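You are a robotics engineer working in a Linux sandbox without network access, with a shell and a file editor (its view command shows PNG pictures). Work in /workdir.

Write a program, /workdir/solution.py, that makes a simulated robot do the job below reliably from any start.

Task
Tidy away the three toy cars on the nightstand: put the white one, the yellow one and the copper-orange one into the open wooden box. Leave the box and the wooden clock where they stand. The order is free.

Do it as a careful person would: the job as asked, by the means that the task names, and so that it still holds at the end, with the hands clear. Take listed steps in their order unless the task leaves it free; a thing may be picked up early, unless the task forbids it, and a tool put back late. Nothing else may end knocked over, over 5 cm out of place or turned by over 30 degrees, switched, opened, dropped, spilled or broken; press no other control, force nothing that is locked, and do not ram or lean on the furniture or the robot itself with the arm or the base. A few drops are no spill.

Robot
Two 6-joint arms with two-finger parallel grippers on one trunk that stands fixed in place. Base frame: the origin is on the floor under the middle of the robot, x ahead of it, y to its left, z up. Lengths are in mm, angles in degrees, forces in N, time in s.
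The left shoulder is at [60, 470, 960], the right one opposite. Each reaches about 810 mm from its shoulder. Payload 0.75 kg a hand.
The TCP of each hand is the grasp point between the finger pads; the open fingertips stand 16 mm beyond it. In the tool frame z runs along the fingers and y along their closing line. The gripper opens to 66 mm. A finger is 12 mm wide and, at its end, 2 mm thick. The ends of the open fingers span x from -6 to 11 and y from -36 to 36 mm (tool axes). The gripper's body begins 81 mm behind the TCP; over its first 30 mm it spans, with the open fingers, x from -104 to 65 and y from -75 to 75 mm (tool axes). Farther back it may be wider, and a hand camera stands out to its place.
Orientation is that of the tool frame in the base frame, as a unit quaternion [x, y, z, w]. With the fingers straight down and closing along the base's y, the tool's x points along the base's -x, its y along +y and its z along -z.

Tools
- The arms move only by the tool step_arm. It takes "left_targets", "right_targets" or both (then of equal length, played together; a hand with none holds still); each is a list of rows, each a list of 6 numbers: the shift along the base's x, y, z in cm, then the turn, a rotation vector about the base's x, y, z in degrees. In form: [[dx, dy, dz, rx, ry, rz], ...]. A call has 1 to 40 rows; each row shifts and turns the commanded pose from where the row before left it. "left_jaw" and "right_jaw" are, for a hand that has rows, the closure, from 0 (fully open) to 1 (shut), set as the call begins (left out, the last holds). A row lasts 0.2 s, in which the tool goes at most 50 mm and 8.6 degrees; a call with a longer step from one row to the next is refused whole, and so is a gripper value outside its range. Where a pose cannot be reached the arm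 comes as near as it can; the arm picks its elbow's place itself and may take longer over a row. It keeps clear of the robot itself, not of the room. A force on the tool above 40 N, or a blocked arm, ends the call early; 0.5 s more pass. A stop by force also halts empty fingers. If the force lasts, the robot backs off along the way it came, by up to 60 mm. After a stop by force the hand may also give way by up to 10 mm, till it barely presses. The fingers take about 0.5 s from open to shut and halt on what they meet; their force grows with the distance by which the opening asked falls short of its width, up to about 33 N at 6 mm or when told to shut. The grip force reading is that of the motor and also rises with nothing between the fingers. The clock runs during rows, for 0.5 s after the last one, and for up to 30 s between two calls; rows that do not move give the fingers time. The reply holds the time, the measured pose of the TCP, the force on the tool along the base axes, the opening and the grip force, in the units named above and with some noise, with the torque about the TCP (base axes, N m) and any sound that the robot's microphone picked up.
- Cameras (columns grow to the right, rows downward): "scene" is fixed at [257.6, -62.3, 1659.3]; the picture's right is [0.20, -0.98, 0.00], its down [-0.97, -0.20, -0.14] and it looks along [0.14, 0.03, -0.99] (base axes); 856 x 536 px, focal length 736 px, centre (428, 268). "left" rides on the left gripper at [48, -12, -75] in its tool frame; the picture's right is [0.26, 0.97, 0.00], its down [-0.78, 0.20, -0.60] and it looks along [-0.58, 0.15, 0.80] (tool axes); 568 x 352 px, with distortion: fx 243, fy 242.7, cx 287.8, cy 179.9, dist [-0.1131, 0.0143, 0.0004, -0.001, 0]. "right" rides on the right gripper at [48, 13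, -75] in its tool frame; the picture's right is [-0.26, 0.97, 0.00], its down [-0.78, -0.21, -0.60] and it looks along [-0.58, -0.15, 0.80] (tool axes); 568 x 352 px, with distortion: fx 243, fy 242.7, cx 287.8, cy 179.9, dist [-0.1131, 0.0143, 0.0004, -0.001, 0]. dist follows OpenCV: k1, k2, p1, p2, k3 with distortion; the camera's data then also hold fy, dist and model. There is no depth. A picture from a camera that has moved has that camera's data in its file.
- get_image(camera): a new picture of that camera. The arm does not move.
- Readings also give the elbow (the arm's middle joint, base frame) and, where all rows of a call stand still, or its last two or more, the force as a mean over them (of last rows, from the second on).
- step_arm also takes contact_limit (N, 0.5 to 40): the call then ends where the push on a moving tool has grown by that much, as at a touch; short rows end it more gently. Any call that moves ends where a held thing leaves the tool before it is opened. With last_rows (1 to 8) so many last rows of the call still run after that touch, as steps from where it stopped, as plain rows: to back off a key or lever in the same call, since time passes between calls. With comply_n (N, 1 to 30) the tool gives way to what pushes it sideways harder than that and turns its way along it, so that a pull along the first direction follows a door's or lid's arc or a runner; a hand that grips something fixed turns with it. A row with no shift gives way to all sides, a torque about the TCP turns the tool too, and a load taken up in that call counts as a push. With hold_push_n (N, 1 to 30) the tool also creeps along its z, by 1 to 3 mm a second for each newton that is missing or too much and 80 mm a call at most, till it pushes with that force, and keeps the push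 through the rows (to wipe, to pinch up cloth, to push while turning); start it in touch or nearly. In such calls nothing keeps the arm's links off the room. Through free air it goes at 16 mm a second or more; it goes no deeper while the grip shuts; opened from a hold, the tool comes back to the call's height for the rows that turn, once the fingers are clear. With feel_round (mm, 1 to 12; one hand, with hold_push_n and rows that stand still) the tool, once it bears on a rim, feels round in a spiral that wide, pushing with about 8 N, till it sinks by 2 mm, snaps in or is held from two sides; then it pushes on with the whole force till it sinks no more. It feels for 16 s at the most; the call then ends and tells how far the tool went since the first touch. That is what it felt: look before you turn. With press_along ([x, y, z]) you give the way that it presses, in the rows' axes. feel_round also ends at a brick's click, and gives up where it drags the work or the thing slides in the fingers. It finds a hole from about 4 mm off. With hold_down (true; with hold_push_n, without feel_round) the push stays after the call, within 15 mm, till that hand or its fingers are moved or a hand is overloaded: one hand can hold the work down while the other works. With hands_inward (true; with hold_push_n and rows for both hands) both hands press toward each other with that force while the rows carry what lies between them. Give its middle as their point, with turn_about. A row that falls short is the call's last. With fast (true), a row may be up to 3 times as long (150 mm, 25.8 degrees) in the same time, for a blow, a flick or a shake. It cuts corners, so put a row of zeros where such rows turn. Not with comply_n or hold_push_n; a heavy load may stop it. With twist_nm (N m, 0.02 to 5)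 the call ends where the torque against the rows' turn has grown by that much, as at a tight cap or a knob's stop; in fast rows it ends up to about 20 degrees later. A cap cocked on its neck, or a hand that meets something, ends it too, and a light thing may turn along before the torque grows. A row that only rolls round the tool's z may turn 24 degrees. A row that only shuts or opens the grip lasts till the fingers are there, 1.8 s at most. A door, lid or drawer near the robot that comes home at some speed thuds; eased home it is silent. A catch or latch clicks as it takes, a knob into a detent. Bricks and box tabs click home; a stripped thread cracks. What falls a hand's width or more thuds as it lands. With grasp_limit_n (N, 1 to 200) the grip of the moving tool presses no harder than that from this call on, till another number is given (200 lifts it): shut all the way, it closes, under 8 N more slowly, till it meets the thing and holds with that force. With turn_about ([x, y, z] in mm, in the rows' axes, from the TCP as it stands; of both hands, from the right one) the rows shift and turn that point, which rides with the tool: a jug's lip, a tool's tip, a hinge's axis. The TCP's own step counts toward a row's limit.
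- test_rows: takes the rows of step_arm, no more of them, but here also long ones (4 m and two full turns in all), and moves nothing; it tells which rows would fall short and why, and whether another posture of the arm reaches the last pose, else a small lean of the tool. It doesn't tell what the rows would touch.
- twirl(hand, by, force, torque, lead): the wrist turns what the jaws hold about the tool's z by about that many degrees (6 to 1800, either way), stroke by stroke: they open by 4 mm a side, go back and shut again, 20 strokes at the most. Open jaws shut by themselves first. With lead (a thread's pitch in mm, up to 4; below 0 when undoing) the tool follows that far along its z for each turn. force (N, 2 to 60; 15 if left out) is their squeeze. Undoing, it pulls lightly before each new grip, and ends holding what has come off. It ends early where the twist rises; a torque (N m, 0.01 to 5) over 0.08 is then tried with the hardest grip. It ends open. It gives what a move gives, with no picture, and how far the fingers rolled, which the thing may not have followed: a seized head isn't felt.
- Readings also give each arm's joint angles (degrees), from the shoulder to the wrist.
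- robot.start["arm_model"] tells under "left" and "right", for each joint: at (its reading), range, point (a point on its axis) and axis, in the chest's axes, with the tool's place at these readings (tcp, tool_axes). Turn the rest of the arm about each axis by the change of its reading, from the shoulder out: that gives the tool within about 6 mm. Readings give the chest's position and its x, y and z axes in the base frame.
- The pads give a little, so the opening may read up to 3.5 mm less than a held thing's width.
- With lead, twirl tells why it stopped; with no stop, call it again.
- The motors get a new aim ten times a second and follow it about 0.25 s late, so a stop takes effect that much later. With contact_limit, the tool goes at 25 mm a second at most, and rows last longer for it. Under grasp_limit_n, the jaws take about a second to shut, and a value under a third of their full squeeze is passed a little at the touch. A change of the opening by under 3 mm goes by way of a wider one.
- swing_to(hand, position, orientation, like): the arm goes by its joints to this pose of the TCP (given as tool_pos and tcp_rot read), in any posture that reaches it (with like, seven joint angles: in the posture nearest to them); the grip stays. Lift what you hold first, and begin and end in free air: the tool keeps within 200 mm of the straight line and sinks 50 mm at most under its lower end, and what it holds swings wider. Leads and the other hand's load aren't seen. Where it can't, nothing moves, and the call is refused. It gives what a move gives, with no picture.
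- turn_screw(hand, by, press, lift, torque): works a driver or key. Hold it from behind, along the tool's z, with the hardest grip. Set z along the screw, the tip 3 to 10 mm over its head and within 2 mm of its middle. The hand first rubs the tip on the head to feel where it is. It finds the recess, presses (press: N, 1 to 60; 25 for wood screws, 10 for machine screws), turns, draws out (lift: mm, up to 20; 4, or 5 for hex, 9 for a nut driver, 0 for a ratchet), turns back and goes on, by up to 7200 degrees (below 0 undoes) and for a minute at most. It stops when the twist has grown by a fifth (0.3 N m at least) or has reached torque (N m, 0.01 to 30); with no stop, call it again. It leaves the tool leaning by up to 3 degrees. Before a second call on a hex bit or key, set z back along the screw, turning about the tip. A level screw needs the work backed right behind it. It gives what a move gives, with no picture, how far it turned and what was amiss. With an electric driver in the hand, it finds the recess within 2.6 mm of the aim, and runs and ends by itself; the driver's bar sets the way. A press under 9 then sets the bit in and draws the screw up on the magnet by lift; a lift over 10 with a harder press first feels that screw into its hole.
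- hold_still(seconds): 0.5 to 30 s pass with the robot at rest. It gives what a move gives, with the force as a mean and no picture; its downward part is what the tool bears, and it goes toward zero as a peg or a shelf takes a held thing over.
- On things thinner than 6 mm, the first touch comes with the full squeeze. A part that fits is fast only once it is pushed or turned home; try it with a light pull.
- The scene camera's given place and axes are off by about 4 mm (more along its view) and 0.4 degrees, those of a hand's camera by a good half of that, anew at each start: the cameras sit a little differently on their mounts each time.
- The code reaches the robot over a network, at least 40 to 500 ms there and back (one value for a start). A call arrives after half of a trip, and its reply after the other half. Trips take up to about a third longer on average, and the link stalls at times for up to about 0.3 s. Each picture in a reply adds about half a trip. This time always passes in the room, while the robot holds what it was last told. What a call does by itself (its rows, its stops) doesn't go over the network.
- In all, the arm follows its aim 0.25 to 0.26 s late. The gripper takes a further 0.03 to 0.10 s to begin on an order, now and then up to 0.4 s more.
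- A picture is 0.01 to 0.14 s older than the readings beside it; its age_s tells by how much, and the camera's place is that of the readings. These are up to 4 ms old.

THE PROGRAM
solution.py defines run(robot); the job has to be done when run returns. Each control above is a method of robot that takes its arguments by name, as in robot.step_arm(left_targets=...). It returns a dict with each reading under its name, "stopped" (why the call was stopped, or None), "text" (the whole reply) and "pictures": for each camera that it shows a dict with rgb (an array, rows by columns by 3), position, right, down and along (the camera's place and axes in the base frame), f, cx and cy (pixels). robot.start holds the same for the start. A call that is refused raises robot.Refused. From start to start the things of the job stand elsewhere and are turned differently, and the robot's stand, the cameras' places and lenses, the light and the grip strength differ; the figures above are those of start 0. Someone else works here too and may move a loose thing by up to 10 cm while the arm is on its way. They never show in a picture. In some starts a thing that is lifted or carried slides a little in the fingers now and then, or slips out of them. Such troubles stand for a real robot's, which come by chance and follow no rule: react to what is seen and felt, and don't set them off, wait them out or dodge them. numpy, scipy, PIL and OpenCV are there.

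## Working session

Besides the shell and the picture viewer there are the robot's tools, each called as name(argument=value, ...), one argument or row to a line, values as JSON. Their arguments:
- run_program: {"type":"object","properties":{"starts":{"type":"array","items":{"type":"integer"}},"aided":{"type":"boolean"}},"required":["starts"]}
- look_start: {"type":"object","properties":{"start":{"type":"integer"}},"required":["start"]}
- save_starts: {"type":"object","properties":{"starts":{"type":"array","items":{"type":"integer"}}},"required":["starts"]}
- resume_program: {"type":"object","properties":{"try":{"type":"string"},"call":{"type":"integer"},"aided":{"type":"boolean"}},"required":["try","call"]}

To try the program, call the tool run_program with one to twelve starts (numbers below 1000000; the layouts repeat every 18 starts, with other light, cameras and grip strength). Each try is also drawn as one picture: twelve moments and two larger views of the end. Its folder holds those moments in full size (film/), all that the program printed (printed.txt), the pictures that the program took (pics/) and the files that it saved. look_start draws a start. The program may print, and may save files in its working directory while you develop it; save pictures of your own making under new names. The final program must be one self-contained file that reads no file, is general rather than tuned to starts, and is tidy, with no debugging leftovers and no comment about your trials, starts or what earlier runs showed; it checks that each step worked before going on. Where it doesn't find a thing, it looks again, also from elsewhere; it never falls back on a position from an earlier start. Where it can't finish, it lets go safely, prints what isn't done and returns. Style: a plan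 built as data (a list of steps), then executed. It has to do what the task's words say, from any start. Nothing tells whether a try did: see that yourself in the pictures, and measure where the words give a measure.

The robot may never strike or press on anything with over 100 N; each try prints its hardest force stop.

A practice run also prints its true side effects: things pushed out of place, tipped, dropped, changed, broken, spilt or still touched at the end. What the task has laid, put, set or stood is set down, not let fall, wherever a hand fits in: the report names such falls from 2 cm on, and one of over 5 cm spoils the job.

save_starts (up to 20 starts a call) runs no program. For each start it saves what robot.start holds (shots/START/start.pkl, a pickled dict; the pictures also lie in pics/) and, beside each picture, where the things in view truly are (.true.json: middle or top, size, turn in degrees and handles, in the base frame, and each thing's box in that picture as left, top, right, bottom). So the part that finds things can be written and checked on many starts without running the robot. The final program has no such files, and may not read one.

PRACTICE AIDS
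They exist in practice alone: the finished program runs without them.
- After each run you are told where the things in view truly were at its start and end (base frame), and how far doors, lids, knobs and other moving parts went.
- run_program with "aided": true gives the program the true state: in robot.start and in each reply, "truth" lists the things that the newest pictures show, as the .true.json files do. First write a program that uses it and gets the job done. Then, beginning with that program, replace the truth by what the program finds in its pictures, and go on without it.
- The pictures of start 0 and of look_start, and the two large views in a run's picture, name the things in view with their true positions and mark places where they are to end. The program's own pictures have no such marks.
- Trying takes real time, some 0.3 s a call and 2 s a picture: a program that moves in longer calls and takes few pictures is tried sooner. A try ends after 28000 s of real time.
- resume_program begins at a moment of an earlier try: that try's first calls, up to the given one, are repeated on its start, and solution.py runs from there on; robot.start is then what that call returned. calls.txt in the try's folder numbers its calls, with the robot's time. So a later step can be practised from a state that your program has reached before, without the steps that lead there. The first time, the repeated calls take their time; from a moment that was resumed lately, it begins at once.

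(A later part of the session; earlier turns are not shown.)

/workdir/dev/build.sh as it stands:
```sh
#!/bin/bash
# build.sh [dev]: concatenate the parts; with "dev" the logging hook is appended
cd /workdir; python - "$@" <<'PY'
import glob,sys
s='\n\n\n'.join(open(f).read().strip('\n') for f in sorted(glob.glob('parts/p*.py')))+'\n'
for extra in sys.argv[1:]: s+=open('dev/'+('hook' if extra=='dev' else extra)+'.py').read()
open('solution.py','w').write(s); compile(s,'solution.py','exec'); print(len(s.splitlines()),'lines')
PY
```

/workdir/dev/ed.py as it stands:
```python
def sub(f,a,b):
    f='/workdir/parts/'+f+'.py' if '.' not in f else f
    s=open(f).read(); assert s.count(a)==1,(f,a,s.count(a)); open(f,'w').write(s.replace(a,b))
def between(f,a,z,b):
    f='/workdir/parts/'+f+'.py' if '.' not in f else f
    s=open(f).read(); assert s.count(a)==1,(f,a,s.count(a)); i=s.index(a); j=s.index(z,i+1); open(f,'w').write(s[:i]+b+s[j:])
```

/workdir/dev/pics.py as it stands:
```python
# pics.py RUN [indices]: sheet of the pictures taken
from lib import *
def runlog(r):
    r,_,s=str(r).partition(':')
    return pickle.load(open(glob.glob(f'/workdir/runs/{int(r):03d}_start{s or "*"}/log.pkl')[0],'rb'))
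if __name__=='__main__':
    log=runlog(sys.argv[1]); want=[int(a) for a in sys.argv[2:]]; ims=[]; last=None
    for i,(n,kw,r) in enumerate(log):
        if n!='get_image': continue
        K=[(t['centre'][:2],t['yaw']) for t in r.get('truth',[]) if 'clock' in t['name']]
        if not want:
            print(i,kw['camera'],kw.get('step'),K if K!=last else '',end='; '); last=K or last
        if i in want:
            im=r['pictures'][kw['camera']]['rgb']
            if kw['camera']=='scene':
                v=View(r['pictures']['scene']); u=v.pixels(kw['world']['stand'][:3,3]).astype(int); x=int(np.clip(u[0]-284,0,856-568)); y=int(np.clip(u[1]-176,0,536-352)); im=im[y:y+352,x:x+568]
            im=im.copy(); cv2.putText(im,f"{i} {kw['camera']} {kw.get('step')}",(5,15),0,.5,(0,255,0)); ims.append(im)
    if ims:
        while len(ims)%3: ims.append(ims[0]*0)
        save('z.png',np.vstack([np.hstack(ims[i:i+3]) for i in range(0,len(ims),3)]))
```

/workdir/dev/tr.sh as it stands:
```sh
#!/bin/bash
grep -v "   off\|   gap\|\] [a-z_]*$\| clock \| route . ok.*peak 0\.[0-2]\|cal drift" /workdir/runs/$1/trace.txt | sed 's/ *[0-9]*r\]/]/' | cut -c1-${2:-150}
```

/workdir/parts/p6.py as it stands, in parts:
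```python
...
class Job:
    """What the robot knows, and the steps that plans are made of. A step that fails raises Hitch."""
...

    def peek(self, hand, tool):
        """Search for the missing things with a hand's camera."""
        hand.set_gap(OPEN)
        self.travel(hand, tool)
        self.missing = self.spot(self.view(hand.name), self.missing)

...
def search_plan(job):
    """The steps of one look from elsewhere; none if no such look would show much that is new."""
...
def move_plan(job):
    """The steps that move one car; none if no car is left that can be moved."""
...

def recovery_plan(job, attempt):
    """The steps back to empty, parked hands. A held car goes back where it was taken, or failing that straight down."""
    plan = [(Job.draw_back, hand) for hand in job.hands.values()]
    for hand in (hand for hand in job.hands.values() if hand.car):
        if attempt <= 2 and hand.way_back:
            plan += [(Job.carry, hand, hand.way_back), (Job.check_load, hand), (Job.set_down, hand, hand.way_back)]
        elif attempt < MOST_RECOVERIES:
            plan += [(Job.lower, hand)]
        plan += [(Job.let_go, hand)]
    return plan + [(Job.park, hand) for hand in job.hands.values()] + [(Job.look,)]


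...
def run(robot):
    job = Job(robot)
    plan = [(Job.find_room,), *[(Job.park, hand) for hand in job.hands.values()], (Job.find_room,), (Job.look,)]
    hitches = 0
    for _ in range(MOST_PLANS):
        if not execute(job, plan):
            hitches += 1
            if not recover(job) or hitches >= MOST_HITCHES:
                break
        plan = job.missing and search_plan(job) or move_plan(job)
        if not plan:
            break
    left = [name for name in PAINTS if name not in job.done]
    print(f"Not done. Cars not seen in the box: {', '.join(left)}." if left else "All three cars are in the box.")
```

```bash
cd /workdir/dev && for s in 90 91; do ./tr.sh 019_start$s 170 | grep -v "cars r[1-9]\| box \|route\|room"; done; python tgaps.py 19:90 19:91
```

```text
[  7   19s]  cars r0 w (394,19,701|-129) err(-2,8|0) 0.69; y (482,-284,701|-104) err(-4,8|0) 0.74; c (488,60,701|-36) err(3,-1|0) 0.45;
[  7   19s] TOW white left 1.66 over 27.0 tilt -35.0 skew 5 roll 0 (394,19,701|-129) -> (405,32,701|64)
[ 11   56s]  cars r0 w (398,6,701|-125) err(2,-5|4) 0.63;
[ 11   56s]  sighted (395,19,705|-127) err(-1,8|2) in tool [-10.5 -11.7  48.6]
[ 13   65s]  cars r0 w (394,20,701|-127) err(-2,9|2) 0.68;
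[ 13   65s]  sighted (394,19,701|-128) err(-2,8|1) in tool [-23.9  -0.1  18.6]
[ 13   65s] grip gripz 707.8 restz 714.5 tilt -35->-35 cost 1.66
[ 23   82s]    touch True z 709.6 1.7/7 4.2/8 3.1/8 0.3/10 0.1/12 -0.2/-1 -0.2/-4 -0.6/-8
[ 24   84s]    shut 0.0 -> 20.2 [0.  0.  0.4]
[ 37  100s]    touch True z 710.2 3.2/9 1.5/8 0.3/11 -0.2/-8 0.1/-7 0.2/-9 0.0/-10 -0.2/-9 -0.1/-12 -0.2/-11 -0.5/-11
[ 41  106s]  cars r0 w (404,41,701|-112) err(-2,8|1) 0.78;
[ 41  106s]  sighted (404,41,703|-113) err(-2,8|0) in tool [-30.4   4.9  56.1]
[ 44  114s]  cars r0 w (404,41,701|-113) err(-2,8|-0) 0.70; y (482,-284,701|-103) err(-4,8|1) 0.74; c (488,61,701|-36) err(3,-0|-0) 0.45;
[ 50  146s]  cars r0 c (486,71,701|146) err(1,10|2) 0.73;
[ 52  154s] TOW yellow right 1.37 over -27.0 tilt -35.0 skew -5 roll 5 (482,-284,701|-103) -> (407,-341,701|-112)
[ 56  167s]  cars r0 y (487,-288,701|-105) err(1,4|-1) 0.82;
[ 56  167s]  sighted (482,-286,705|-103) err(-4,6|1) in tool [22.1  3.8 79.5]
[ 58  172s]  cars r0 y (482,-285,701|-104) err(-4,7|0) 0.80;
[ 58  172s]  sighted (482,-286,705|-104) err(-4,6|0) in tool [21.5 -4.1 44.9]
[ 58  172s] grip gripz 714.1 restz 716.7 tilt -35->-35 cost 1.37
[ 70  188s]    touch True z 707.5 3.5/9 2.8/9 2.3/8 3.0/10 2.7/8 3.1/8 0.0/17 0.1/-10 -0.3/-10 -0.5/-12
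[ 71  190s]    shut 0.0 -> 29.4 [-1.4  0.   0.5]
[ 81  207s]    touch True z 709.0 2.8/10 0.3/16 -0.1/-7 0.0/-11 0.0/-13 -1.0/-13
[ 85  213s]  cars r0 y (404,-339,701|-104) err(-3,9|1) 0.84;
[ 85  213s]  sighted (403,-341,704|-104) err(-4,7|1) in tool [20.7 -7.2 86.9]
[ 88  220s]  cars r0 w (404,41,701|-114) err(-2,8|-1) 0.70; y (403,-341,701|-105) err(-4,7|-0) 0.81; c (488,61,701|-36) err(3,-0|0) 0.45;
[ 92  243s]  cars r0 c (485,70,701|146) err(0,9|2) 0.73;
[ 94  250s] TOW copper left 1.69 over 27.0 tilt -25.0 skew 0 roll 0 (485,70,701|146) -> (474,43,701|148)
[ 98  264s]  cars r0 c (485,69,701|145) err(0,8|1) 0.76;
[ 98  264s]  sighted (485,69,699|145) err(0,8|1) in tool [-25.1   3.6  59.8]
[100  268s]  cars r0 c (486,71,701|145) err(1,10|1) 0.77;
[100  268s]  sighted (486,71,700|146) err(1,10|2) in tool [-23.4  -3.6  15.1]
[100  268s] grip gripz 706.8 restz 715.0 tilt -35->-25 cost 1.69
[112  284s]    touch True z 705.6 4.0/8 1.4/8 3.8/8 3.1/10 0.2/13 0.2/11 -0.1/-3 -0.2/-6 -0.2/-7
[113  286s]    shut 0.0 -> 20.1 [0.1 0.  0.3]
[121  296s]    touch True z 706.3 2.6/10 1.6/11 0.1/12 -0.3/-6 -0.2/-7 0.0/-8
[125  302s]  cars r0 c (472,46,701|141) err(1,9|1) 0.77;
[125  302s]  sighted (472,46,700|141) err(1,9|1) in tool [-27.9  -1.1  55.6]
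[128  310s]  cars r0 w (404,41,701|-113) err(-2,8|-0) 0.70; y (403,-341,701|-105) err(-4,7|-0) 0.81; c (469,42,701|140) err(-2,5|-0) 0.57;
[128  310s] PRINT Not done. Cars not seen in the box: white, yellow, copper.
[  7   18s]  cars r0 w (342,-20,701|-11) err(-11,-10|-1) 0.81; y (329,-482,701|93) err(-8,-12|-0) 0.68; c (433,-6,701|-76) err(-11,-11|1) 0.52;
[  7   18s] TOW white right 1.71 over -27.0 tilt 35.0 skew -5 roll 0 (342,-20,701|-11) -> (368,-28,701|-10)
[ 13   65s]  cars r0 w (307,3,701|166) err(-3,3|-5) 0.65;
[ 13   65s] PRINT Trouble: the white car is not where it should be
[ 20   86s]  cars r0 w (298,-10,701|-10) err(-12,-10|-1) 0.76; y (329,-482,701|93) err(-8,-12|-0) 0.68; c (433,-5,701|-76) err(-11,-10|1) 0.52;
[ 20   86s] TOW yellow right 1.15 over 27.0 tilt -35.0 skew 0 roll 0 (329,-482,701|93) -> (322,-424,701|-89)
[ 23  116s]  cars r0 y (334,-468,701|91) err(-3,2|-2) 0.83;
[ 23  116s]  sighted (329,-481,700|92) err(-8,-11|-1) in tool [-11.5   7.3  59.2]
[ 25  120s]  cars r0 y (330,-481,701|92) err(-7,-11|-1) 0.83;
[ 25  120s]  sighted (329,-482,701|92) err(-8,-12|-1) in tool [-20.6   1.5  15.5]
[ 25  120s] grip gripz 707.9 restz 714.5 tilt -35->-35 cost 1.15
[ 35  131s]    touch True z 707.6 3.0/8 2.7/8 3.4/9 2.7/10 0.2/19 0.0/-7 -0.2/-10 -1.5/-12
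[ 36  133s]    shut 0.0 -> 24.6 [0.2 0.5 2.4]
[ 43  144s]    touch True z 710.9 1.7/13 0.6/22 -0.3/-6 -0.5/-11
[ 47  150s]  cars r0 y (321,-428,701|92) err(-8,-13|-1) 0.86;
[ 47  150s]  sighted (321,-427,701|92) err(-8,-12|-1) in tool [-29.9  -0.3  57.2]
[ 49  155s]  cars r0 w (298,-10,701|-10) err(-12,-10|-1) 0.76; y (321,-426,701|93) err(-8,-11|0) 0.73; c (432,-5,701|-76) err(-12,-10|1) 0.52;
[ 49  155s] TOW copper left 1.68 over -27.0 tilt -10.0 skew -5 roll 0 (432,-5,701|-76) -> (387,-32,701|106)
[ 53  184s]  cars r0 c (435,5,701|-76) err(-9,0|1) 0.73;
[ 53  184s]  sighted (432,-5,700|-76) err(-12,-10|1) in tool [16.6 -7.5 73.8]
[ 56  189s]  cars r0 c (437,-4,701|-76) err(-7,-9|1) 0.73;
[ 56  189s]  sighted (434,-5,699|-78) err(-10,-10|-1) in tool [26.2 -9.2 33.9]
[ 58  192s]  cars r0 c (434,-6,701|-77) err(-10,-11|-0) 0.68;
[ 58  192s]  sighted (433,-6,700|-77) err(-11,-11|-0) in tool [27.4 -2.1 35.6]
[ 58  192s] grip gripz 706.7 restz 714.8 tilt -10->-10 cost 1.68
[ 68  208s]    touch True z 714.0 2.9/7 0.9/10 0.0/13 0.1/17 0.0/-4 -0.2/-5 -0.2/-5 -0.2/-8
[ 69  210s]    shut 0.0 -> 29.3 [-0.3  0.   0.8]
[ 82  225s]    touch True z 714.3 3.8/7 1.6/8 0.1/10 0.0/-6 0.0/-7 -0.1/-8 -0.1/-10 -0.1/-8 -0.2/-9 -0.2/-10
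[ 86  230s]  cars r0 c (383,-33,701|-62) err(-14,-11|-0) 0.81;
[ 86  230s]  sighted (383,-32,701|-62) err(-14,-10|-0) in tool [21.5  3.5 84.5]
[ 89  237s]  cars r0 w (298,-10,701|-10) err(-12,-10|-1) 0.76; y (321,-426,701|93) err(-8,-11|0) 0.74; c (385,-32,701|-62) err(-12,-10|0) 0.56;
[ 89  237s] PRINT Not done. Cars not seen in the box: white, yellow, copper.
19:90 24 l gap 20.2 -> 20.2 F 21.1 tilt 38 car moved (array([-1.,  9.,  0.]), 8.0) tilt after lift 1
19:90 71 r gap 29.4 -> 29.4 F 21.0 tilt 35 car moved (array([0., 1., 0.]), 2.0) tilt after lift 15
19:90 113 l gap 20.1 -> 19.6 F 20.9 tilt 35 car moved (array([-3., -1.,  0.]), -2.0) tilt after lift 1
19:91 36 r gap 24.6 -> 19.8 F 24.5 tilt 36 car moved (array([2., 0., 1.]), -3.0) tilt after lift 2
19:91 69 l gap 29.3 -> 29.3 F 24.7 tilt 10 car moved (array([-3., -2.,  0.]), 7.0) tilt after lift 13
```

```bash
cd /workdir/dev && python - <<'E'
from ed import *
sub('p6','''    def peek(self, hand, tool):''','''    def forget_mirages(self):
        self.mirages = []

    def peek(self, hand, tool):''')
sub('p6','''def recovery_plan(job, attempt):''','''def next_plan(job):
    """Search for what is missing, or else move a car, or else give dismissed sightings another chance."""
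    second_chance = [(Job.forget_mirages,), (Job.look,)] if job.missing and job.mirages else []
    return (search_plan(job) if job.missing else []) or move_plan(job) or second_chance


def recovery_plan(job, attempt):''')
sub('p6',"plan = job.missing and search_plan(job) or move_plan(job)","plan = next_plan(job)")
E
./build.sh dev; cat ../parts/*.py | awk 'length>120'; cat summ.py
```

```text
1845 lines
import json,pickle,numpy as np,sys,glob,os
from PIL import Image
starts=[int(a) for a in sys.argv[1:]] or range(18)
for s in starts:
    d=pickle.load(open(f'shots/{s}/start.pkl','rb'))
    seen={}
    for c in ('scene','left','right'):
        for t in json.load(open(f'shots/{s}/pics/000_{c}.true.json'))['things']:
            if 'wheel' in t['name']: continue
            seen.setdefault((t['name'],tuple(t['centre'])),(t,[]))[1].append(c[0])
    print('---',s,'L',d['left_tool_pos'],'R',d['right_tool_pos'],'cam',d['pictures']['scene']['position'],d['pictures']['scene']['along'],d['pictures']['scene']['f'],'chest',d['chest position'])
    for k,(t,cs) in sorted(seen.items()):
        print('  ',t['name'],t['centre'],t.get('size'),t.get('yaw'),t.get('foot_top_z'),''.join(cs))
```

run_program(
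  starts=[92,93,94,95,96,97,98,99,100,101,102,103],
  aided=true,
)

```text
start 92: the program ran to its end; ended at 1312 s after 339 calls; force stops 0; side effects: car white on the floor; picture: runs/020_start92/film.png
truly, at the start (base frame, mm): toy car middle [353.0, 71.0, 703.0], turned -166.0 degrees; wooden box middle [403.0, -182.0, 724.0], turned -73.0 degrees; toy car middle [411.0, 5.0, 703.0], turned 24.0 degrees; toy car middle [356.0, -424.0, 703.0], turned -27.0 degrees; cage pendant middle [470.0, -130.0, 1248.0], turned -90.0 degrees; wooden clock middle [554.0, -372.0, 791.0], turned -90.0 degrees; rear wheel middle [337.0, -415.0, 697.0], turned to 0.0 degrees (shut 0.0, open 360.0); front wheel middle [375.0, -434.0, 697.0], turned to 0.0 degrees (shut 0.0, open 360.0); front wheel middle [333.0, 66.0, 697.0], turned to 0.0 degrees (shut 0.0, open 360.0); rear wheel middle [373.0, 76.0, 697.0], turned to 0.0 degrees (shut 0.0, open 360.0); rear wheel middle [392.0, -4.0, 697.0], turned to -0.0 degrees (shut 0.0, open 360.0); front wheel middle [430.0, 13.0, 697.0], turned to -0.0 degrees (shut 0.0, open 360.0)
truly, at the end (base frame, mm): toy car middle [268.0, 89.0, 11.0], turned 76.0 degrees; wooden box middle [403.0, -182.0, 724.0], turned -73.0 degrees; toy car middle [401.0, -176.0, 711.0], turned 97.0 degrees; toy car middle [347.0, -194.0, 711.0], turned 91.0 degrees; wooden clock middle [554.0, -372.0, 791.0], turned -90.0 degrees; rear wheel middle [347.0, -215.0, 705.0], turned to 4.7 degrees (shut 0.0, open 360.0)
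truly, parts that move: rear wheel turns from 0 (shut) to 360 (open) degrees: 0 at the start, 0 to 0 on the way, 0 at the end; front wheel turns from 0 (shut) to 360 (open) degrees: 0 at the start, 0 to 0 on the way, 0 at the end; front wheel turns from 0 (shut) to 360 (open) degrees: 0 at the start, 0 to 0 on the way, 0 at the end; rear wheel turns from 0 (shut) to 360 (open) degrees: 0 at the start, 0 to 0 on the way, 0 at the end; rear wheel turns from 0 (shut) to 360 (open) degrees: -0 at the start, -1.1 to -0 on the way, -1.1 at the end; front wheel turns from 0 (shut) to 360 (open) degrees: -0 at the start, -0 to -0 on the way, -0 at the end; rear wheel turns from 0 (shut) to 360 (open) degrees: 0 at the start, 0 to 4.7 on the way, 4.7 at the end; front wheel turns from 0 (shut) to 360 (open) degrees: 0 at the start, 0 to 14.7 on the way, 14.7 at the end
Trouble: the white car is not where it should be
Trouble: the white car is not where it should be
Trouble: the white car is not where it should be
Trouble: the white car is not where it should be
Not done. Cars not seen in the box: white.

start 93: the program ran to its end; ended at 570 s after 213 calls; force stops 0; side effects: none; picture: runs/020_start93/film.png
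truly, at the start (base frame, mm): toy car middle [420.0, -7.0, 703.0], turned 172.0 degrees; wooden box middle [388.0, -157.0, 724.0], turned -102.0 degrees; toy car middle [430.0, 48.0, 703.0], turned 12.0 degrees; toy car middle [472.0, -368.0, 703.0], turned 113.0 degrees; wooden clock middle [570.0, -372.0, 791.0], turned -90.0 degrees; cage pendant middle [470.0, -130.0, 1248.0], turned -90.0 degrees; front wheel middle [464.0, -349.0, 697.0], turned to 0.0 degrees (shut 0.0, open 360.0); rear wheel middle [480.0, -387.0, 697.0], turned to 0.0 degrees (shut 0.0, open 360.0); front wheel middle [399.0, -4.0, 697.0], turned to 0.0 degrees (shut 0.0, open 360.0); rear wheel middle [409.0, 43.0, 697.0], turned to -0.0 degrees (shut 0.0, open 360.0); rear wheel middle [441.0, -10.0, 697.0], turned to 0.0 degrees (shut 0.0, open 360.0); front wheel middle [451.0, 52.0, 697.0], turned to -0.0 degrees (shut 0.0, open 360.0)
truly, at the end (base frame, mm): toy car middle [448.0, -158.0, 711.0], turned -159.0 degrees; wooden box middle [388.0, -157.0, 724.0], turned -102.0 degrees; toy car middle [341.0, -127.0, 711.0], turned 106.0 degrees; toy car middle [383.0, -151.0, 707.0], turned 72.0 degrees; wooden clock middle [570.0, -372.0, 791.0], turned -90.0 degrees; rear wheel middle [376.0, -170.0, 713.0], turned to -69.6 degrees (shut 0.0, open 360.0); rear wheel middle [347.0, -147.0, 705.0], turned to -18.7 degrees (shut 0.0, open 360.0); front wheel middle [428.0, -165.0, 705.0], turned to -17.9 degrees (shut 0.0, open 360.0); front wheel middle [389.0, -130.0, 712.0], turned to 36.3 degrees (shut 0.0, open 360.0); rear wheel middle [467.0, -150.0, 705.0], turned to -25.4 degrees (shut 0.0, open 360.0); front wheel middle [335.0, -107.0, 705.0], turned to 37.4 degrees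 (shut 0.0, open 360.0); cage pendant middle [470.0, -130.0, 1248.0], turned -90.0 degrees
truly, parts that move: front wheel turns from 0 (shut) to 360 (open) degrees: 0 at the start, 0 to 0 on the way, 0 at the end; rear wheel turns from 0 (shut) to 360 (open) degrees: 0 at the start, 0 to 0 on the way, 0 at the end; front wheel turns from 0 (shut) to 360 (open) degrees: 0 at the start, 0 to 0 on the way, 0 at the end; rear wheel turns from 0 (shut) to 360 (open) degrees: -0 at the start, -0 to -0 on the way, -0 at the end; rear wheel turns from 0 (shut) to 360 (open) degrees: 0 at the start, 0 to 0 on the way, 0 at the end; front wheel turns from 0 (shut) to 360 (open) degrees: -0 at the start, -0 to -0 on the way, -0 at the end; front wheel turns from 0 (shut) to 360 (open) degrees: 0 at the start, 0 to 36.3 on the way, 36.3 at the end; rear wheel turns from 0 (shut) to 360 (open) degrees: 0 at the start, -69.9 to 0 on the way, -69.6 at the end
Trouble: the yellow car slipped out of the fingers
Trouble: the right hand got a poor grip on the yellow car
All three cars are in the box.

start 94: the program ran to its end; ended at 378 s after 144 calls; force stops 0; side effects: none; picture: runs/020_start94/film.png
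truly, at the start (base frame, mm): toy car middle [314.0, -33.0, 703.0], turned 154.0 degrees; wooden box middle [497.0, -205.0, 724.0], turned 81.0 degrees; toy car middle [492.0, 70.0, 703.0], turned -175.0 degrees; toy car middle [361.0, -384.0, 703.0], turned -79.0 degrees; front wheel middle [295.0, -24.0, 697.0], turned to 0.0 degrees (shut 0.0, open 360.0); cage pendant middle [475.0, -131.0, 1248.0], turned -95.0 degrees; rear wheel middle [357.0, -363.0, 697.0], turned to 0.0 degrees (shut 0.0, open 360.0); front wheel middle [365.0, -405.0, 697.0], turned to 0.0 degrees (shut 0.0, open 360.0); rear wheel middle [333.0, -42.0, 697.0], turned to 0.0 degrees (shut 0.0, open 360.0); wooden clock middle [616.0, -401.0, 791.0], turned -90.0 degrees; front wheel middle [471.0, 68.0, 697.0], turned to -0.0 degrees (shut 0.0, open 360.0); rear wheel middle [513.0, 72.0, 697.0], turned to -0.0 degrees (shut 0.0, open 360.0)
truly, at the end (base frame, mm): toy car middle [440.0, -195.0, 711.0], turned -104.0 degrees; wooden box middle [497.0, -205.0, 724.0], turned 81.0 degrees; toy car middle [543.0, -204.0, 711.0], turned -100.0 degrees; toy car middle [491.0, -202.0, 711.0], turned -93.0 degrees; wooden clock middle [616.0, -401.0, 791.0], turned -90.0 degrees; front wheel middle [435.0, -216.0, 705.0], turned to 2.1 degrees (shut 0.0, open 360.0); front wheel middle [490.0, -223.0, 705.0], turned to -2.1 degrees (shut 0.0, open 360.0); rear wheel middle [445.0, -175.0, 705.0], turned to -23.3 degrees (shut 0.0, open 360.0); front wheel middle [540.0, -225.0, 705.0], turned to 1005.1 degrees (shut 0.0, open 360.0); rear wheel middle [492.0, -181.0, 705.0], turned to -11.2 degrees (shut 0.0, open 360.0); cage pendant middle [470.0, -133.0, 1248.0], turned -90.0 degrees
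truly, parts that move: front wheel turns from 0 (shut) to 360 (open) degrees: 0 at the start, 0 to 0 on the way, 0 at the end; rear wheel turns from 0 (shut) to 360 (open) degrees: 0 at the start, 0 to 0 on the way, 0 at the end; front wheel turns from 0 (shut) to 360 (open) degrees: 0 at the start, 0 to 1.6 on the way, 1.6 at the end; rear wheel turns from 0 (shut) to 360 (open) degrees: 0 at the start, 0 to 0 on the way, 0 at the end; front wheel turns from 0 (shut) to 360 (open) degrees: -0 at the start, -0 to -0 on the way, -0 at the end; rear wheel turns from 0 (shut) to 360 (open) degrees: -0 at the start, -0 to -0 on the way, -0 at the end; rear wheel turns from 0 (shut) to 360 (open) degrees: 0 at the start, -23.3 to 0 on the way, -23.3 at the end; front wheel turns from 0 (shut) to 360 (open) degrees: 0 at the start, -2.1 to 0 on the way, -2.1 at the end
Trouble: the copper car is not where it should be
All three cars are in the box.

start 95: the program ran to its end; ended at 449 s after 186 calls; force stops 0; side effects: none; picture: runs/020_start95/film.png
truly, at the start (base frame, mm): toy car middle [300.0, 39.0, 703.0], turned -136.0 degrees; wooden box middle [414.0, -141.0, 724.0], turned 95.0 degrees; toy car middle [466.0, 46.0, 703.0], turned -56.0 degrees; toy car middle [437.0, -394.0, 703.0], turned 36.0 degrees; rear wheel middle [315.0, 54.0, 697.0], turned to 0.0 degrees (shut 0.0, open 360.0); front wheel middle [285.0, 24.0, 697.0], turned to 0.0 degrees (shut 0.0, open 360.0); rear wheel middle [454.0, 63.0, 697.0], turned to -0.0 degrees (shut 0.0, open 360.0); cage pendant middle [470.0, -130.0, 1248.0], turned -90.0 degrees; wooden clock middle [616.0, -327.0, 791.0], turned -90.0 degrees; front wheel middle [478.0, 29.0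, 697.0], turned to -0.0 degrees (shut 0.0, open 360.0); front wheel middle [454.0, -382.0, 697.0], turned to 0.0 degrees (shut 0.0, open 360.0); rear wheel middle [420.0, -406.0, 697.0], turned to 0.0 degrees (shut 0.0, open 360.0)
truly, at the end (base frame, mm): toy car middle [364.0, -146.0, 711.0], turned 91.0 degrees; wooden box middle [414.0, -141.0, 724.0], turned 95.0 degrees; toy car middle [472.0, -137.0, 711.0], turned 169.0 degrees; toy car middle [404.0, -128.0, 711.0], turned 96.0 degrees; wooden clock middle [616.0, -327.0, 791.0], turned -90.0 degrees; rear wheel middle [365.0, -167.0, 705.0], turned to 25.0 degrees (shut 0.0, open 360.0); rear wheel middle [406.0, -149.0, 705.0], turned to -4.0 degrees (shut 0.0, open 360.0); front wheel middle [364.0, -125.0, 705.0], turned to 26.5 degrees (shut 0.0, open 360.0); cage pendant middle [470.0, -130.0, 1248.0], turned -90.0 degrees
truly, parts that move: rear wheel turns from 0 (shut) to 360 (open) degrees: 0 at the start, 0 to 0 on the way, 0 at the end; front wheel turns from 0 (shut) to 360 (open) degrees: 0 at the start, 0 to 0 on the way, 0 at the end; rear wheel turns from 0 (shut) to 360 (open) degrees: -0 at the start, -0 to -0 on the way, -0 at the end; front wheel turns from 0 (shut) to 360 (open) degrees: -0 at the start, -0 to -0 on the way, -0 at the end; front wheel turns from 0 (shut) to 360 (open) degrees: 0 at the start, 0 to 0 on the way, 0 at the end; rear wheel turns from 0 (shut) to 360 (open) degrees: 0 at the start, 0 to 0 on the way, 0 at the end; top nightstand drawer slides from 0 (shut) to 250 (open) mm: -0 at the start, -0 to -0 on the way, -0 at the end; middle nightstand drawer slides from 0 (shut) to 250 (open) mm: 0 at the start, 0 to 0 on the way, 0 at the end
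All three cars are in the box.

start 96: the program ran to its end; ended at 425 s after 180 calls; force stops 0; side effects: none; picture: runs/020_start96/film.png
truly, at the start (base frame, mm): toy car middle [393.0, 9.0, 703.0], turned 48.0 degrees; wooden box middle [418.0, -136.0, 724.0], turned 104.0 degrees; toy car middle [516.0, 77.0, 703.0], turned -18.0 degrees; toy car middle [574.0, -287.0, 703.0], turned 99.0 degrees; cage pendant middle [520.0, -130.0, 1248.0], turned -90.0 degrees; front wheel middle [407.0, 24.0, 697.0], turned to 0.0 degrees (shut 0.0, open 360.0); rear wheel middle [379.0, -7.0, 697.0], turned to 0.0 degrees (shut 0.0, open 360.0); rear wheel middle [496.0, 83.0, 697.0], turned to -0.0 degrees (shut 0.0, open 360.0); front wheel middle [536.0, 71.0, 697.0], turned to -0.0 degrees (shut 0.0, open 360.0)
truly, at the end (base frame, mm): toy car middle [370.0, -154.0, 711.0], turned 111.0 degrees; wooden box middle [418.0, -136.0, 724.0], turned 104.0 degrees; toy car middle [422.0, -134.0, 711.0], turned -81.0 degrees; toy car middle [485.0, -133.0, 711.0], turned 160.0 degrees; rear wheel middle [377.0, -173.0, 705.0], turned to -12.9 degrees (shut 0.0, open 360.0); front wheel middle [425.0, -155.0, 705.0], turned to 43.9 degrees (shut 0.0, open 360.0); front wheel middle [362.0, -134.0, 705.0], turned to 0.7 degrees (shut 0.0, open 360.0); rear wheel middle [418.0, -113.0, 705.0], turned to -38.7 degrees (shut 0.0, open 360.0); wooden clock middle [666.0, -312.0, 791.0], turned -90.0 degrees; front wheel middle [465.0, -126.0, 705.0], turned to -98.0 degrees (shut 0.0, open 360.0); rear wheel middle [505.0, -141.0, 705.0], turned to -107.8 degrees (shut 0.0, open 360.0); cage pendant middle [520.0, -130.0, 1248.0], turned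 -90.0 degrees
truly, parts that move: front wheel turns from 0 (shut) to 360 (open) degrees: 0 at the start, 0 to 0 on the way, 0 at the end; rear wheel turns from 0 (shut) to 360 (open) degrees: 0 at the start, 0 to 0 on the way, 0 at the end; rear wheel turns from 0 (shut) to 360 (open) degrees: -0 at the start, -0 to -0 on the way, -0 at the end; front wheel turns from 0 (shut) to 360 (open) degrees: -0 at the start, -0 to -0 on the way, -0 at the end; rear wheel turns from 0 (shut) to 360 (open) degrees: 0 at the start, 0 to 0 on the way, 0 at the end; front wheel turns from 0 (shut) to 360 (open) degrees: 0 at the start, 0 to 0 on the way, 0 at the end; rear wheel turns from 0 (shut) to 360 (open) degrees: 0 at the start, 0 to 0 on the way, 0 at the end; front wheel turns from 0 (shut) to 360 (open) degrees: 0 at the start, 0 to 0 on the way, 0 at the end
All three cars are in the box.

start 97: the program ran to its end; ended at 551 s after 231 calls; force stops 0; side effects: none; picture: runs/020_start97/film.png
truly, at the start (base frame, mm): toy car middle [354.0, -84.0, 703.0], turned 108.0 degrees; wooden box middle [514.0, -128.0, 724.0], turned -16.0 degrees; toy car middle [518.0, 57.0, 703.0], turned -61.0 degrees; toy car middle [521.0, -307.0, 703.0], turned -161.0 degrees; cage pendant middle [470.0, -130.0, 1248.0], turned -90.0 degrees; wooden clock middle [616.0, -340.0, 791.0], turned -90.0 degrees; front wheel middle [501.0, -314.0, 697.0], turned to 0.0 degrees (shut 0.0, open 360.0); rear wheel middle [541.0, -300.0, 697.0], turned to 0.0 degrees (shut 0.0, open 360.0); front wheel middle [347.0, -64.0, 697.0], turned to 0.0 degrees (shut 0.0, open 360.0); rear wheel middle [361.0, -104.0, 697.0], turned to 0.0 degrees (shut 0.0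, open 360.0); rear wheel middle [508.0, 75.0, 697.0], turned to -0.0 degrees (shut 0.0, open 360.0); front wheel middle [528.0, 39.0, 697.0], turned to -0.0 degrees (shut 0.0, open 360.0)
truly, at the end (base frame, mm): toy car middle [462.0, -155.0, 711.0], turned 162.0 degrees; wooden box middle [474.0, -102.0, 724.0], turned -15.0 degrees; toy car middle [489.0, -92.0, 711.0], turned -10.0 degrees; toy car middle [505.0, -47.0, 711.0], turned 171.0 degrees; wooden clock middle [616.0, -340.0, 791.0], turned -90.0 degrees; front wheel middle [442.0, -148.0, 705.0], turned to -16.7 degrees (shut 0.0, open 360.0); rear wheel middle [482.0, -161.0, 705.0], turned to 15.5 degrees (shut 0.0, open 360.0); cage pendant middle [470.0, -130.0, 1248.0], turned -90.0 degrees
truly, parts that move: front wheel turns from 0 (shut) to 360 (open) degrees: 0 at the start, 0 to 0 on the way, 0 at the end; rear wheel turns from 0 (shut) to 360 (open) degrees: 0 at the start, 0 to 0 on the way, 0 at the end; front wheel turns from 0 (shut) to 360 (open) degrees: 0 at the start, 0 to 0 on the way, 0 at the end; rear wheel turns from 0 (shut) to 360 (open) degrees: 0 at the start, 0 to 0 on the way, 0 at the end; rear wheel turns from 0 (shut) to 360 (open) degrees: -0 at the start, -0 to -0 on the way, -0 at the end; front wheel turns from 0 (shut) to 360 (open) degrees: -0 at the start, -0 to -0 on the way, -0 at the end; front wheel turns from 0 (shut) to 360 (open) degrees: 0 at the start, -16.7 to 0 on the way, -16.7 at the end; top nightstand drawer slides from 0 (shut) to 250 (open) mm: -0 at the start, -0 to -0 on the way, -0 at the end
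Trouble: the box is not where it should be
All three cars are in the box.

start 98: the program ran to its end; ended at 854 s after 253 calls; force stops 0; side effects: none; picture: runs/020_start98/film.png
truly, at the start (base frame, mm): toy car middle [319.0, 64.0, 703.0], turned 165.0 degrees; wooden box middle [432.0, -162.0, 724.0], turned 116.0 degrees; toy car middle [561.0, 46.0, 703.0], turned -166.0 degrees; toy car middle [478.0, -415.0, 703.0], turned -37.0 degrees; cage pendant middle [470.0, -130.0, 1248.0], turned -90.0 degrees; front wheel middle [299.0, 70.0, 697.0], turned to 0.0 degrees (shut 0.0, open 360.0); rear wheel middle [339.0, 58.0, 697.0], turned to 0.0 degrees (shut 0.0, open 360.0); rear wheel middle [461.0, -402.0, 697.0], turned to 0.0 degrees (shut 0.0, open 360.0); front wheel middle [495.0, -428.0, 697.0], turned to 0.0 degrees (shut 0.0, open 360.0); wooden clock middle [616.0, -323.0, 791.0], turned -90.0 degrees
truly, at the end (base frame, mm): toy car middle [377.0, -172.0, 711.0], turned 100.0 degrees; wooden box middle [432.0, -162.0, 724.0], turned 116.0 degrees; toy car middle [494.0, -150.0, 727.0], turned 8.0 degrees; toy car middle [490.0, -145.0, 711.0], turned 99.0 degrees; wooden clock middle [616.0, -323.0, 791.0], turned -90.0 degrees
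truly, parts that move: front wheel turns from 0 (shut) to 360 (open) degrees: 0 at the start, 0 to 0 on the way, 0 at the end; rear wheel turns from 0 (shut) to 360 (open) degrees: 0 at the start, 0 to 0 on the way, 0 at the end; rear wheel turns from 0 (shut) to 360 (open) degrees: 0 at the start, 0 to 0 on the way, 0 at the end; front wheel turns from 0 (shut) to 360 (open) degrees: 0 at the start, 0 to 0 on the way, 0 at the end; top nightstand drawer slides from 0 (shut) to 250 (open) mm: -0 at the start, -0 to -0 on the way, -0 at the end; middle nightstand drawer slides from 0 (shut) to 250 (open) mm: 0 at the start, 0 to 0 on the way, 0 at the end; rear wheel turns from 0 (shut) to 360 (open) degrees: 0 at the start, 0 to 0 on the way, 0 at the end; front wheel turns from 0 (shut) to 360 (open) degrees: 0 at the start, 0 to 0 on the way, 0 at the end
Not done. Cars not seen in the box: copper.

start 99: the program ran to its end; ended at 503 s after 195 calls; force stops 0; side effects: none; picture: runs/020_start99/film.png
truly, at the start (base frame, mm): toy car middle [254.0, 357.0, 703.0], turned -141.0 degrees; wooden box middle [439.0, 202.0, 724.0], turned 101.0 degrees; toy car middle [411.0, 409.0, 703.0], turned -148.0 degrees; toy car middle [588.0, 70.0, 703.0], turned -152.0 degrees; cage pendant middle [459.0, 276.0, 1248.0], turned -45.0 degrees; front wheel middle [394.0, 398.0, 697.0], turned to -0.0 degrees (shut 0.0, open 360.0); rear wheel middle [429.0, 420.0, 697.0], turned to -0.0 degrees (shut 0.0, open 360.0); rear wheel middle [270.0, 370.0, 697.0], turned to 0.0 degrees (shut 0.0, open 360.0); front wheel middle [569.0, 60.0, 697.0], turned to 0.0 degrees (shut 0.0, open 360.0); front wheel middle [237.0, 344.0, 697.0], turned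 to 0.0 degrees (shut 0.0, open 360.0)
truly, at the end (base frame, mm): toy car middle [397.0, 217.0, 711.0], turned 22.0 degrees; wooden box middle [444.0, 199.0, 724.0], turned 100.0 degrees; toy car middle [417.0, 167.0, 711.0], turned -159.0 degrees; toy car middle [497.0, 226.0, 711.0], turned -142.0 degrees; cage pendant middle [459.0, 276.0, 1248.0], turned -45.0 degrees; star cushion middle [527.0, -683.0, 755.0]; front wheel middle [417.0, 224.0, 705.0], turned to 5.4 degrees (shut 0.0, open 360.0); rear wheel middle [378.0, 209.0, 705.0], turned to -5.5 degrees (shut 0.0, open 360.0)
truly, parts that move: front wheel turns from 0 (shut) to 360 (open) degrees: -0 at the start, -0 to -0 on the way, -0 at the end; rear wheel turns from 0 (shut) to 360 (open) degrees: -0 at the start, -0 to -0 on the way, -0 at the end; rear wheel turns from 0 (shut) to 360 (open) degrees: 0 at the start, 0 to 0 on the way, 0 at the end; front wheel turns from 0 (shut) to 360 (open) degrees: 0 at the start, -0.3 to 0.3 on the way, 0.1 at the end; front wheel turns from 0 (shut) to 360 (open) degrees: 0 at the start, 0 to 0 on the way, 0 at the end; top nightstand drawer slides from 0 (shut) to 250 (open) mm: -0 at the start, -0 to -0 on the way, -0 at the end; middle nightstand drawer slides from 0 (shut) to 250 (open) mm: 0 at the start, 0 to 0 on the way, 0 at the end; rear wheel turns from 0 (shut) to 360 (open) degrees: -1 at the start, -1 to -1 on the way, -1 at the end
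Trouble: the left hand has no good grip on the yellow car
All three cars are in the box.

start 100: the program ran to its end; ended at 513 s after 199 calls; force stops 0; side effects: none; picture: runs/020_start100/film.png
truly, at the start (base frame, mm): toy car middle [329.0, 24.0, 703.0], turned -108.0 degrees; wooden box middle [344.0, -190.0, 724.0], turned 0.0 degrees; toy car middle [457.0, 41.0, 703.0], turned -38.0 degrees; toy car middle [479.0, -284.0, 703.0], turned 36.0 degrees; cage pendant middle [470.0, -130.0, 1248.0], turned -90.0 degrees; front wheel middle [323.0, 4.0, 697.0], turned to 0.0 degrees (shut 0.0, open 360.0); rear wheel middle [335.0, 44.0, 697.0], turned to 0.0 degrees (shut 0.0, open 360.0)
truly, at the end (base frame, mm): toy car middle [346.0, -246.0, 711.0], turned -178.0 degrees; wooden box middle [344.0, -190.0, 724.0], turned 0.0 degrees; toy car middle [350.0, -128.0, 711.0], turned -165.0 degrees; toy car middle [349.0, -185.0, 711.0], turned 27.0 degrees; wooden clock middle [570.0, -372.0, 791.0], turned -90.0 degrees; front wheel middle [326.0, -247.0, 705.0], turned to -13.2 degrees (shut 0.0, open 360.0); rear wheel middle [367.0, -245.0, 705.0], turned to -9.7 degrees (shut 0.0, open 360.0); rear wheel middle [330.0, -194.0, 705.0], turned to 92.3 degrees (shut 0.0, open 360.0)
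truly, parts that move: front wheel turns from 0 (shut) to 360 (open) degrees: 0 at the start, -13.2 to 0 on the way, -13.2 at the end; rear wheel turns from 0 (shut) to 360 (open) degrees: 0 at the start, 0 to 0 on the way, 0 at the end; rear wheel turns from 0 (shut) to 360 (open) degrees: 0 at the start, 0 to 0 on the way, 0 at the end; rear wheel turns from 0 (shut) to 360 (open) degrees: 0 at the start, 0 to 0 on the way, 0 at the end; front wheel turns from 0 (shut) to 360 (open) degrees: 0 at the start, 0 to 0 on the way, 0 at the end; front wheel turns from 0 (shut) to 360 (open) degrees: 0 at the start, 0 to 0 on the way, 0 at the end; top nightstand drawer slides from 0 (shut) to 250 (open) mm: -0 at the start, -0 to -0 on the way, -0 at the end; front wheel turns from 0 (shut) to 360 (open) degrees: -0 at the start, -0 to -0 on the way, -0 at the end
All three cars are in the box.

start 101: the program ran to its end; ended at 566 s after 198 calls; force stops 0; side effects: none; picture: runs/020_start101/film.png
truly, at the start (base frame, mm): toy car middle [304.0, 5.0, 703.0], turned -98.0 degrees; wooden box middle [402.0, -223.0, 724.0], turned 81.0 degrees; toy car middle [464.0, 31.0, 703.0], turned -124.0 degrees; toy car middle [472.0, -346.0, 703.0], turned 12.0 degrees; wooden clock middle [566.0, -372.0, 791.0], turned -90.0 degrees; rear wheel middle [307.0, 26.0, 697.0], turned to 0.0 degrees (shut 0.0, open 360.0); front wheel middle [301.0, -16.0, 697.0], turned to 0.0 degrees (shut 0.0, open 360.0); front wheel middle [452.0, 14.0, 697.0], turned to -0.0 degrees (shut 0.0, open 360.0); cage pendant middle [470.0, -130.0, 1248.0], turned -90.0 degrees; rear wheel middle [476.0, 48.0, 697.0], turned to -0.0 degrees (shut 0.0, open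 360.0); rear wheel middle [451.0, -350.0, 697.0], turned to 0.0 degrees (shut 0.0, open 360.0); front wheel middle [493.0, -342.0, 697.0], turned to 0.0 degrees (shut 0.0, open 360.0)
truly, at the end (base frame, mm): toy car middle [401.0, -232.0, 711.0], turned 94.0 degrees; wooden box middle [402.0, -223.0, 724.0], turned 81.0 degrees; toy car middle [349.0, -209.0, 707.0], turned -105.0 degrees; toy car middle [453.0, -229.0, 711.0], turned 77.0 degrees; wooden clock middle [566.0, -372.0, 791.0], turned -90.0 degrees; front wheel middle [344.0, -229.0, 712.0], turned to -8.5 degrees (shut 0.0, open 360.0); rear wheel middle [402.0, -253.0, 705.0], turned to 2.9 degrees (shut 0.0, open 360.0); rear wheel middle [448.0, -249.0, 705.0], turned to -801.8 degrees (shut 0.0, open 360.0); front wheel middle [400.0, -211.0, 705.0], turned to 4.8 degrees (shut 0.0, open 360.0); rear wheel middle [355.0, -188.0, 713.0], turned to -7.6 degrees (shut 0.0, open 360.0); front wheel middle [457.0, -208.0, 705.0], turned to -821.3 degrees (shut 0.0, open 360.0); cage pendant middle [470.0, -130.0, 1248.0], turned -90.0 degrees
truly, parts that move: rear wheel turns from 0 (shut) to 360 (open) degrees: 0 at the start, 0 to 0 on the way, -0 at the end; front wheel turns from 0 (shut) to 360 (open) degrees: 0 at the start, 0 to 0 on the way, -0 at the end; front wheel turns from 0 (shut) to 360 (open) degrees: -0 at the start, -0 to -0 on the way, -0 at the end; rear wheel turns from 0 (shut) to 360 (open) degrees: -0 at the start, -0 to -0 on the way, -0 at the end; rear wheel turns from 0 (shut) to 360 (open) degrees: 0 at the start, 0 to 0 on the way, 0 at the end; front wheel turns from 0 (shut) to 360 (open) degrees: 0 at the start, 0 to 0 on the way, 0 at the end; front wheel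 turns from 0 (shut) to 360 (open) degrees: 0 at the start, 0 to 0 on the way, 0 at the end; rear wheel turns from 0 (shut) to 360 (open) degrees: 0 at the start, 0 to 0 on the way, 0 at the end
Trouble: the copper car slipped out of the fingers
Trouble: the right hand got a poor grip on the copper car
Trouble: the yellow car is not where it should be
All three cars are in the box.

start 102: the program ran to its end; ended at 784 s after 293 calls; force stops 0; side effects: none; picture: runs/020_start102/film.png
truly, at the start (base frame, mm): toy car middle [390.0, 80.0, 703.0], turned -15.0 degrees; wooden box middle [455.0, -85.0, 724.0], turned 76.0 degrees; toy car middle [492.0, 51.0, 703.0], turned -154.0 degrees; toy car middle [464.0, -313.0, 703.0], turned 149.0 degrees; cage pendant middle [470.0, -130.0, 1248.0], turned -90.0 degrees; rear wheel middle [370.0, 86.0, 697.0], turned to 0.0 degrees (shut 0.0, open 360.0); front wheel middle [410.0, 74.0, 697.0], turned to 0.0 degrees (shut 0.0, open 360.0); front wheel middle [473.0, 42.0, 697.0], turned to -0.0 degrees (shut 0.0, open 360.0); rear wheel middle [511.0, 60.0, 697.0], turned to -0.0 degrees (shut 0.0, open 360.0)
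truly, at the end (base frame, mm): toy car middle [474.0, -63.0, 711.0], turned 34.0 degrees; wooden box middle [455.0, -84.0, 724.0], turned 76.0 degrees; toy car middle [508.0, -113.0, 711.0], turned 167.0 degrees; toy car middle [420.0, -101.0, 711.0], turned 141.0 degrees; wooden clock middle [616.0, -324.0, 791.0], turned -90.0 degrees; cage pendant middle [470.0, -130.0, 1248.0], turned -90.0 degrees
truly, parts that move: rear wheel turns from 0 (shut) to 360 (open) degrees: 0 at the start, 0 to 0 on the way, 0 at the end; front wheel turns from 0 (shut) to 360 (open) degrees: 0 at the start, 0 to 0 on the way, 0 at the end; front wheel turns from 0 (shut) to 360 (open) degrees: -0 at the start, -0 to -0 on the way, -0 at the end; rear wheel turns from 0 (shut) to 360 (open) degrees: -0 at the start, -0 to -0 on the way, -0 at the end; rear wheel turns from 0 (shut) to 360 (open) degrees: 0 at the start, -44.2 to 45.7 on the way, 45.7 at the end; front wheel turns from 0 (shut) to 360 (open) degrees: 0 at the start, -16.1 to 38.7 on the way, -15.7 at the end; front wheel turns from 0 (shut) to 360 (open) degrees: 0 at the start, 0 to 0 on the way, 0 at the end; rear wheel turns from 0 (shut) to 360 (open) degrees: 0 at the start, 0 to 0 on the way, 0 at the end
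All three cars are in the box.

start 103: the program ran to its end; ended at 508 s after 194 calls; force stops 0; side effects: none; picture: runs/020_start103/film.png
truly, at the start (base frame, mm): toy car middle [327.0, 43.0, 703.0], turned 123.0 degrees; wooden box middle [460.0, -86.0, 724.0], turned -94.0 degrees; toy car middle [432.0, 40.0, 703.0], turned -51.0 degrees; toy car middle [479.0, -428.0, 703.0], turned -105.0 degrees; cage pendant middle [471.0, -127.0, 1248.0], turned -102.0 degrees; rear wheel middle [339.0, 25.0, 697.0], turned to 0.0 degrees (shut 0.0, open 360.0); front wheel middle [315.0, 60.0, 697.0], turned to 0.0 degrees (shut 0.0, open 360.0); rear wheel middle [419.0, 56.0, 697.0], turned to -0.0 degrees (shut 0.0, open 360.0); front wheel middle [445.0, 24.0, 697.0], turned to -0.0 degrees (shut 0.0, open 360.0); rear wheel middle [484.0, -408.0, 697.0], turned to 0.0 degrees (shut 0.0, open 360.0); front wheel middle [474.0, -448.0, 697.0], turned to 0.0 degrees (shut 0.0, open 360.0); wooden clock middle [616.0, -335.0, 791.0], turned -90.0 degrees
truly, at the end (base frame, mm): toy car middle [404.0, -105.0, 711.0], turned 166.0 degrees; wooden box middle [461.0, -81.0, 724.0], turned -95.0 degrees; toy car middle [430.0, -53.0, 711.0], turned -19.0 degrees; toy car middle [489.0, -106.0, 711.0], turned 158.0 degrees; wooden clock middle [616.0, -335.0, 791.0], turned -90.0 degrees
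truly, parts that move: rear wheel turns from 0 (shut) to 360 (open) degrees: 0 at the start, 0 to 0 on the way, 0 at the end; front wheel turns from 0 (shut) to 360 (open) degrees: 0 at the start, 0 to 4.6 on the way, 4.6 at the end; rear wheel turns from 0 (shut) to 360 (open) degrees: -0 at the start, -0 to -0 on the way, -0 at the end; front wheel turns from 0 (shut) to 360 (open) degrees: -0 at the start, -0 to -0 on the way, -0 at the end; rear wheel turns from 0 (shut) to 360 (open) degrees: 0 at the start, 0 to 0 on the way, 0 at the end; front wheel turns from 0 (shut) to 360 (open) degrees: 0 at the start, 0 to 0 on the way, 0 at the end; top nightstand drawer slides from 0 (shut) to 250 (open) mm: -0 at the start, -0 to -0 on the way, -0 at the end; front wheel turns from 0 (shut) to 360 (open) degrees: -590.3 at the start, -590.3 to -590.3 on the way, -590.3 at the end
Trouble: the yellow car is not where it should be
All three cars are in the box.
```

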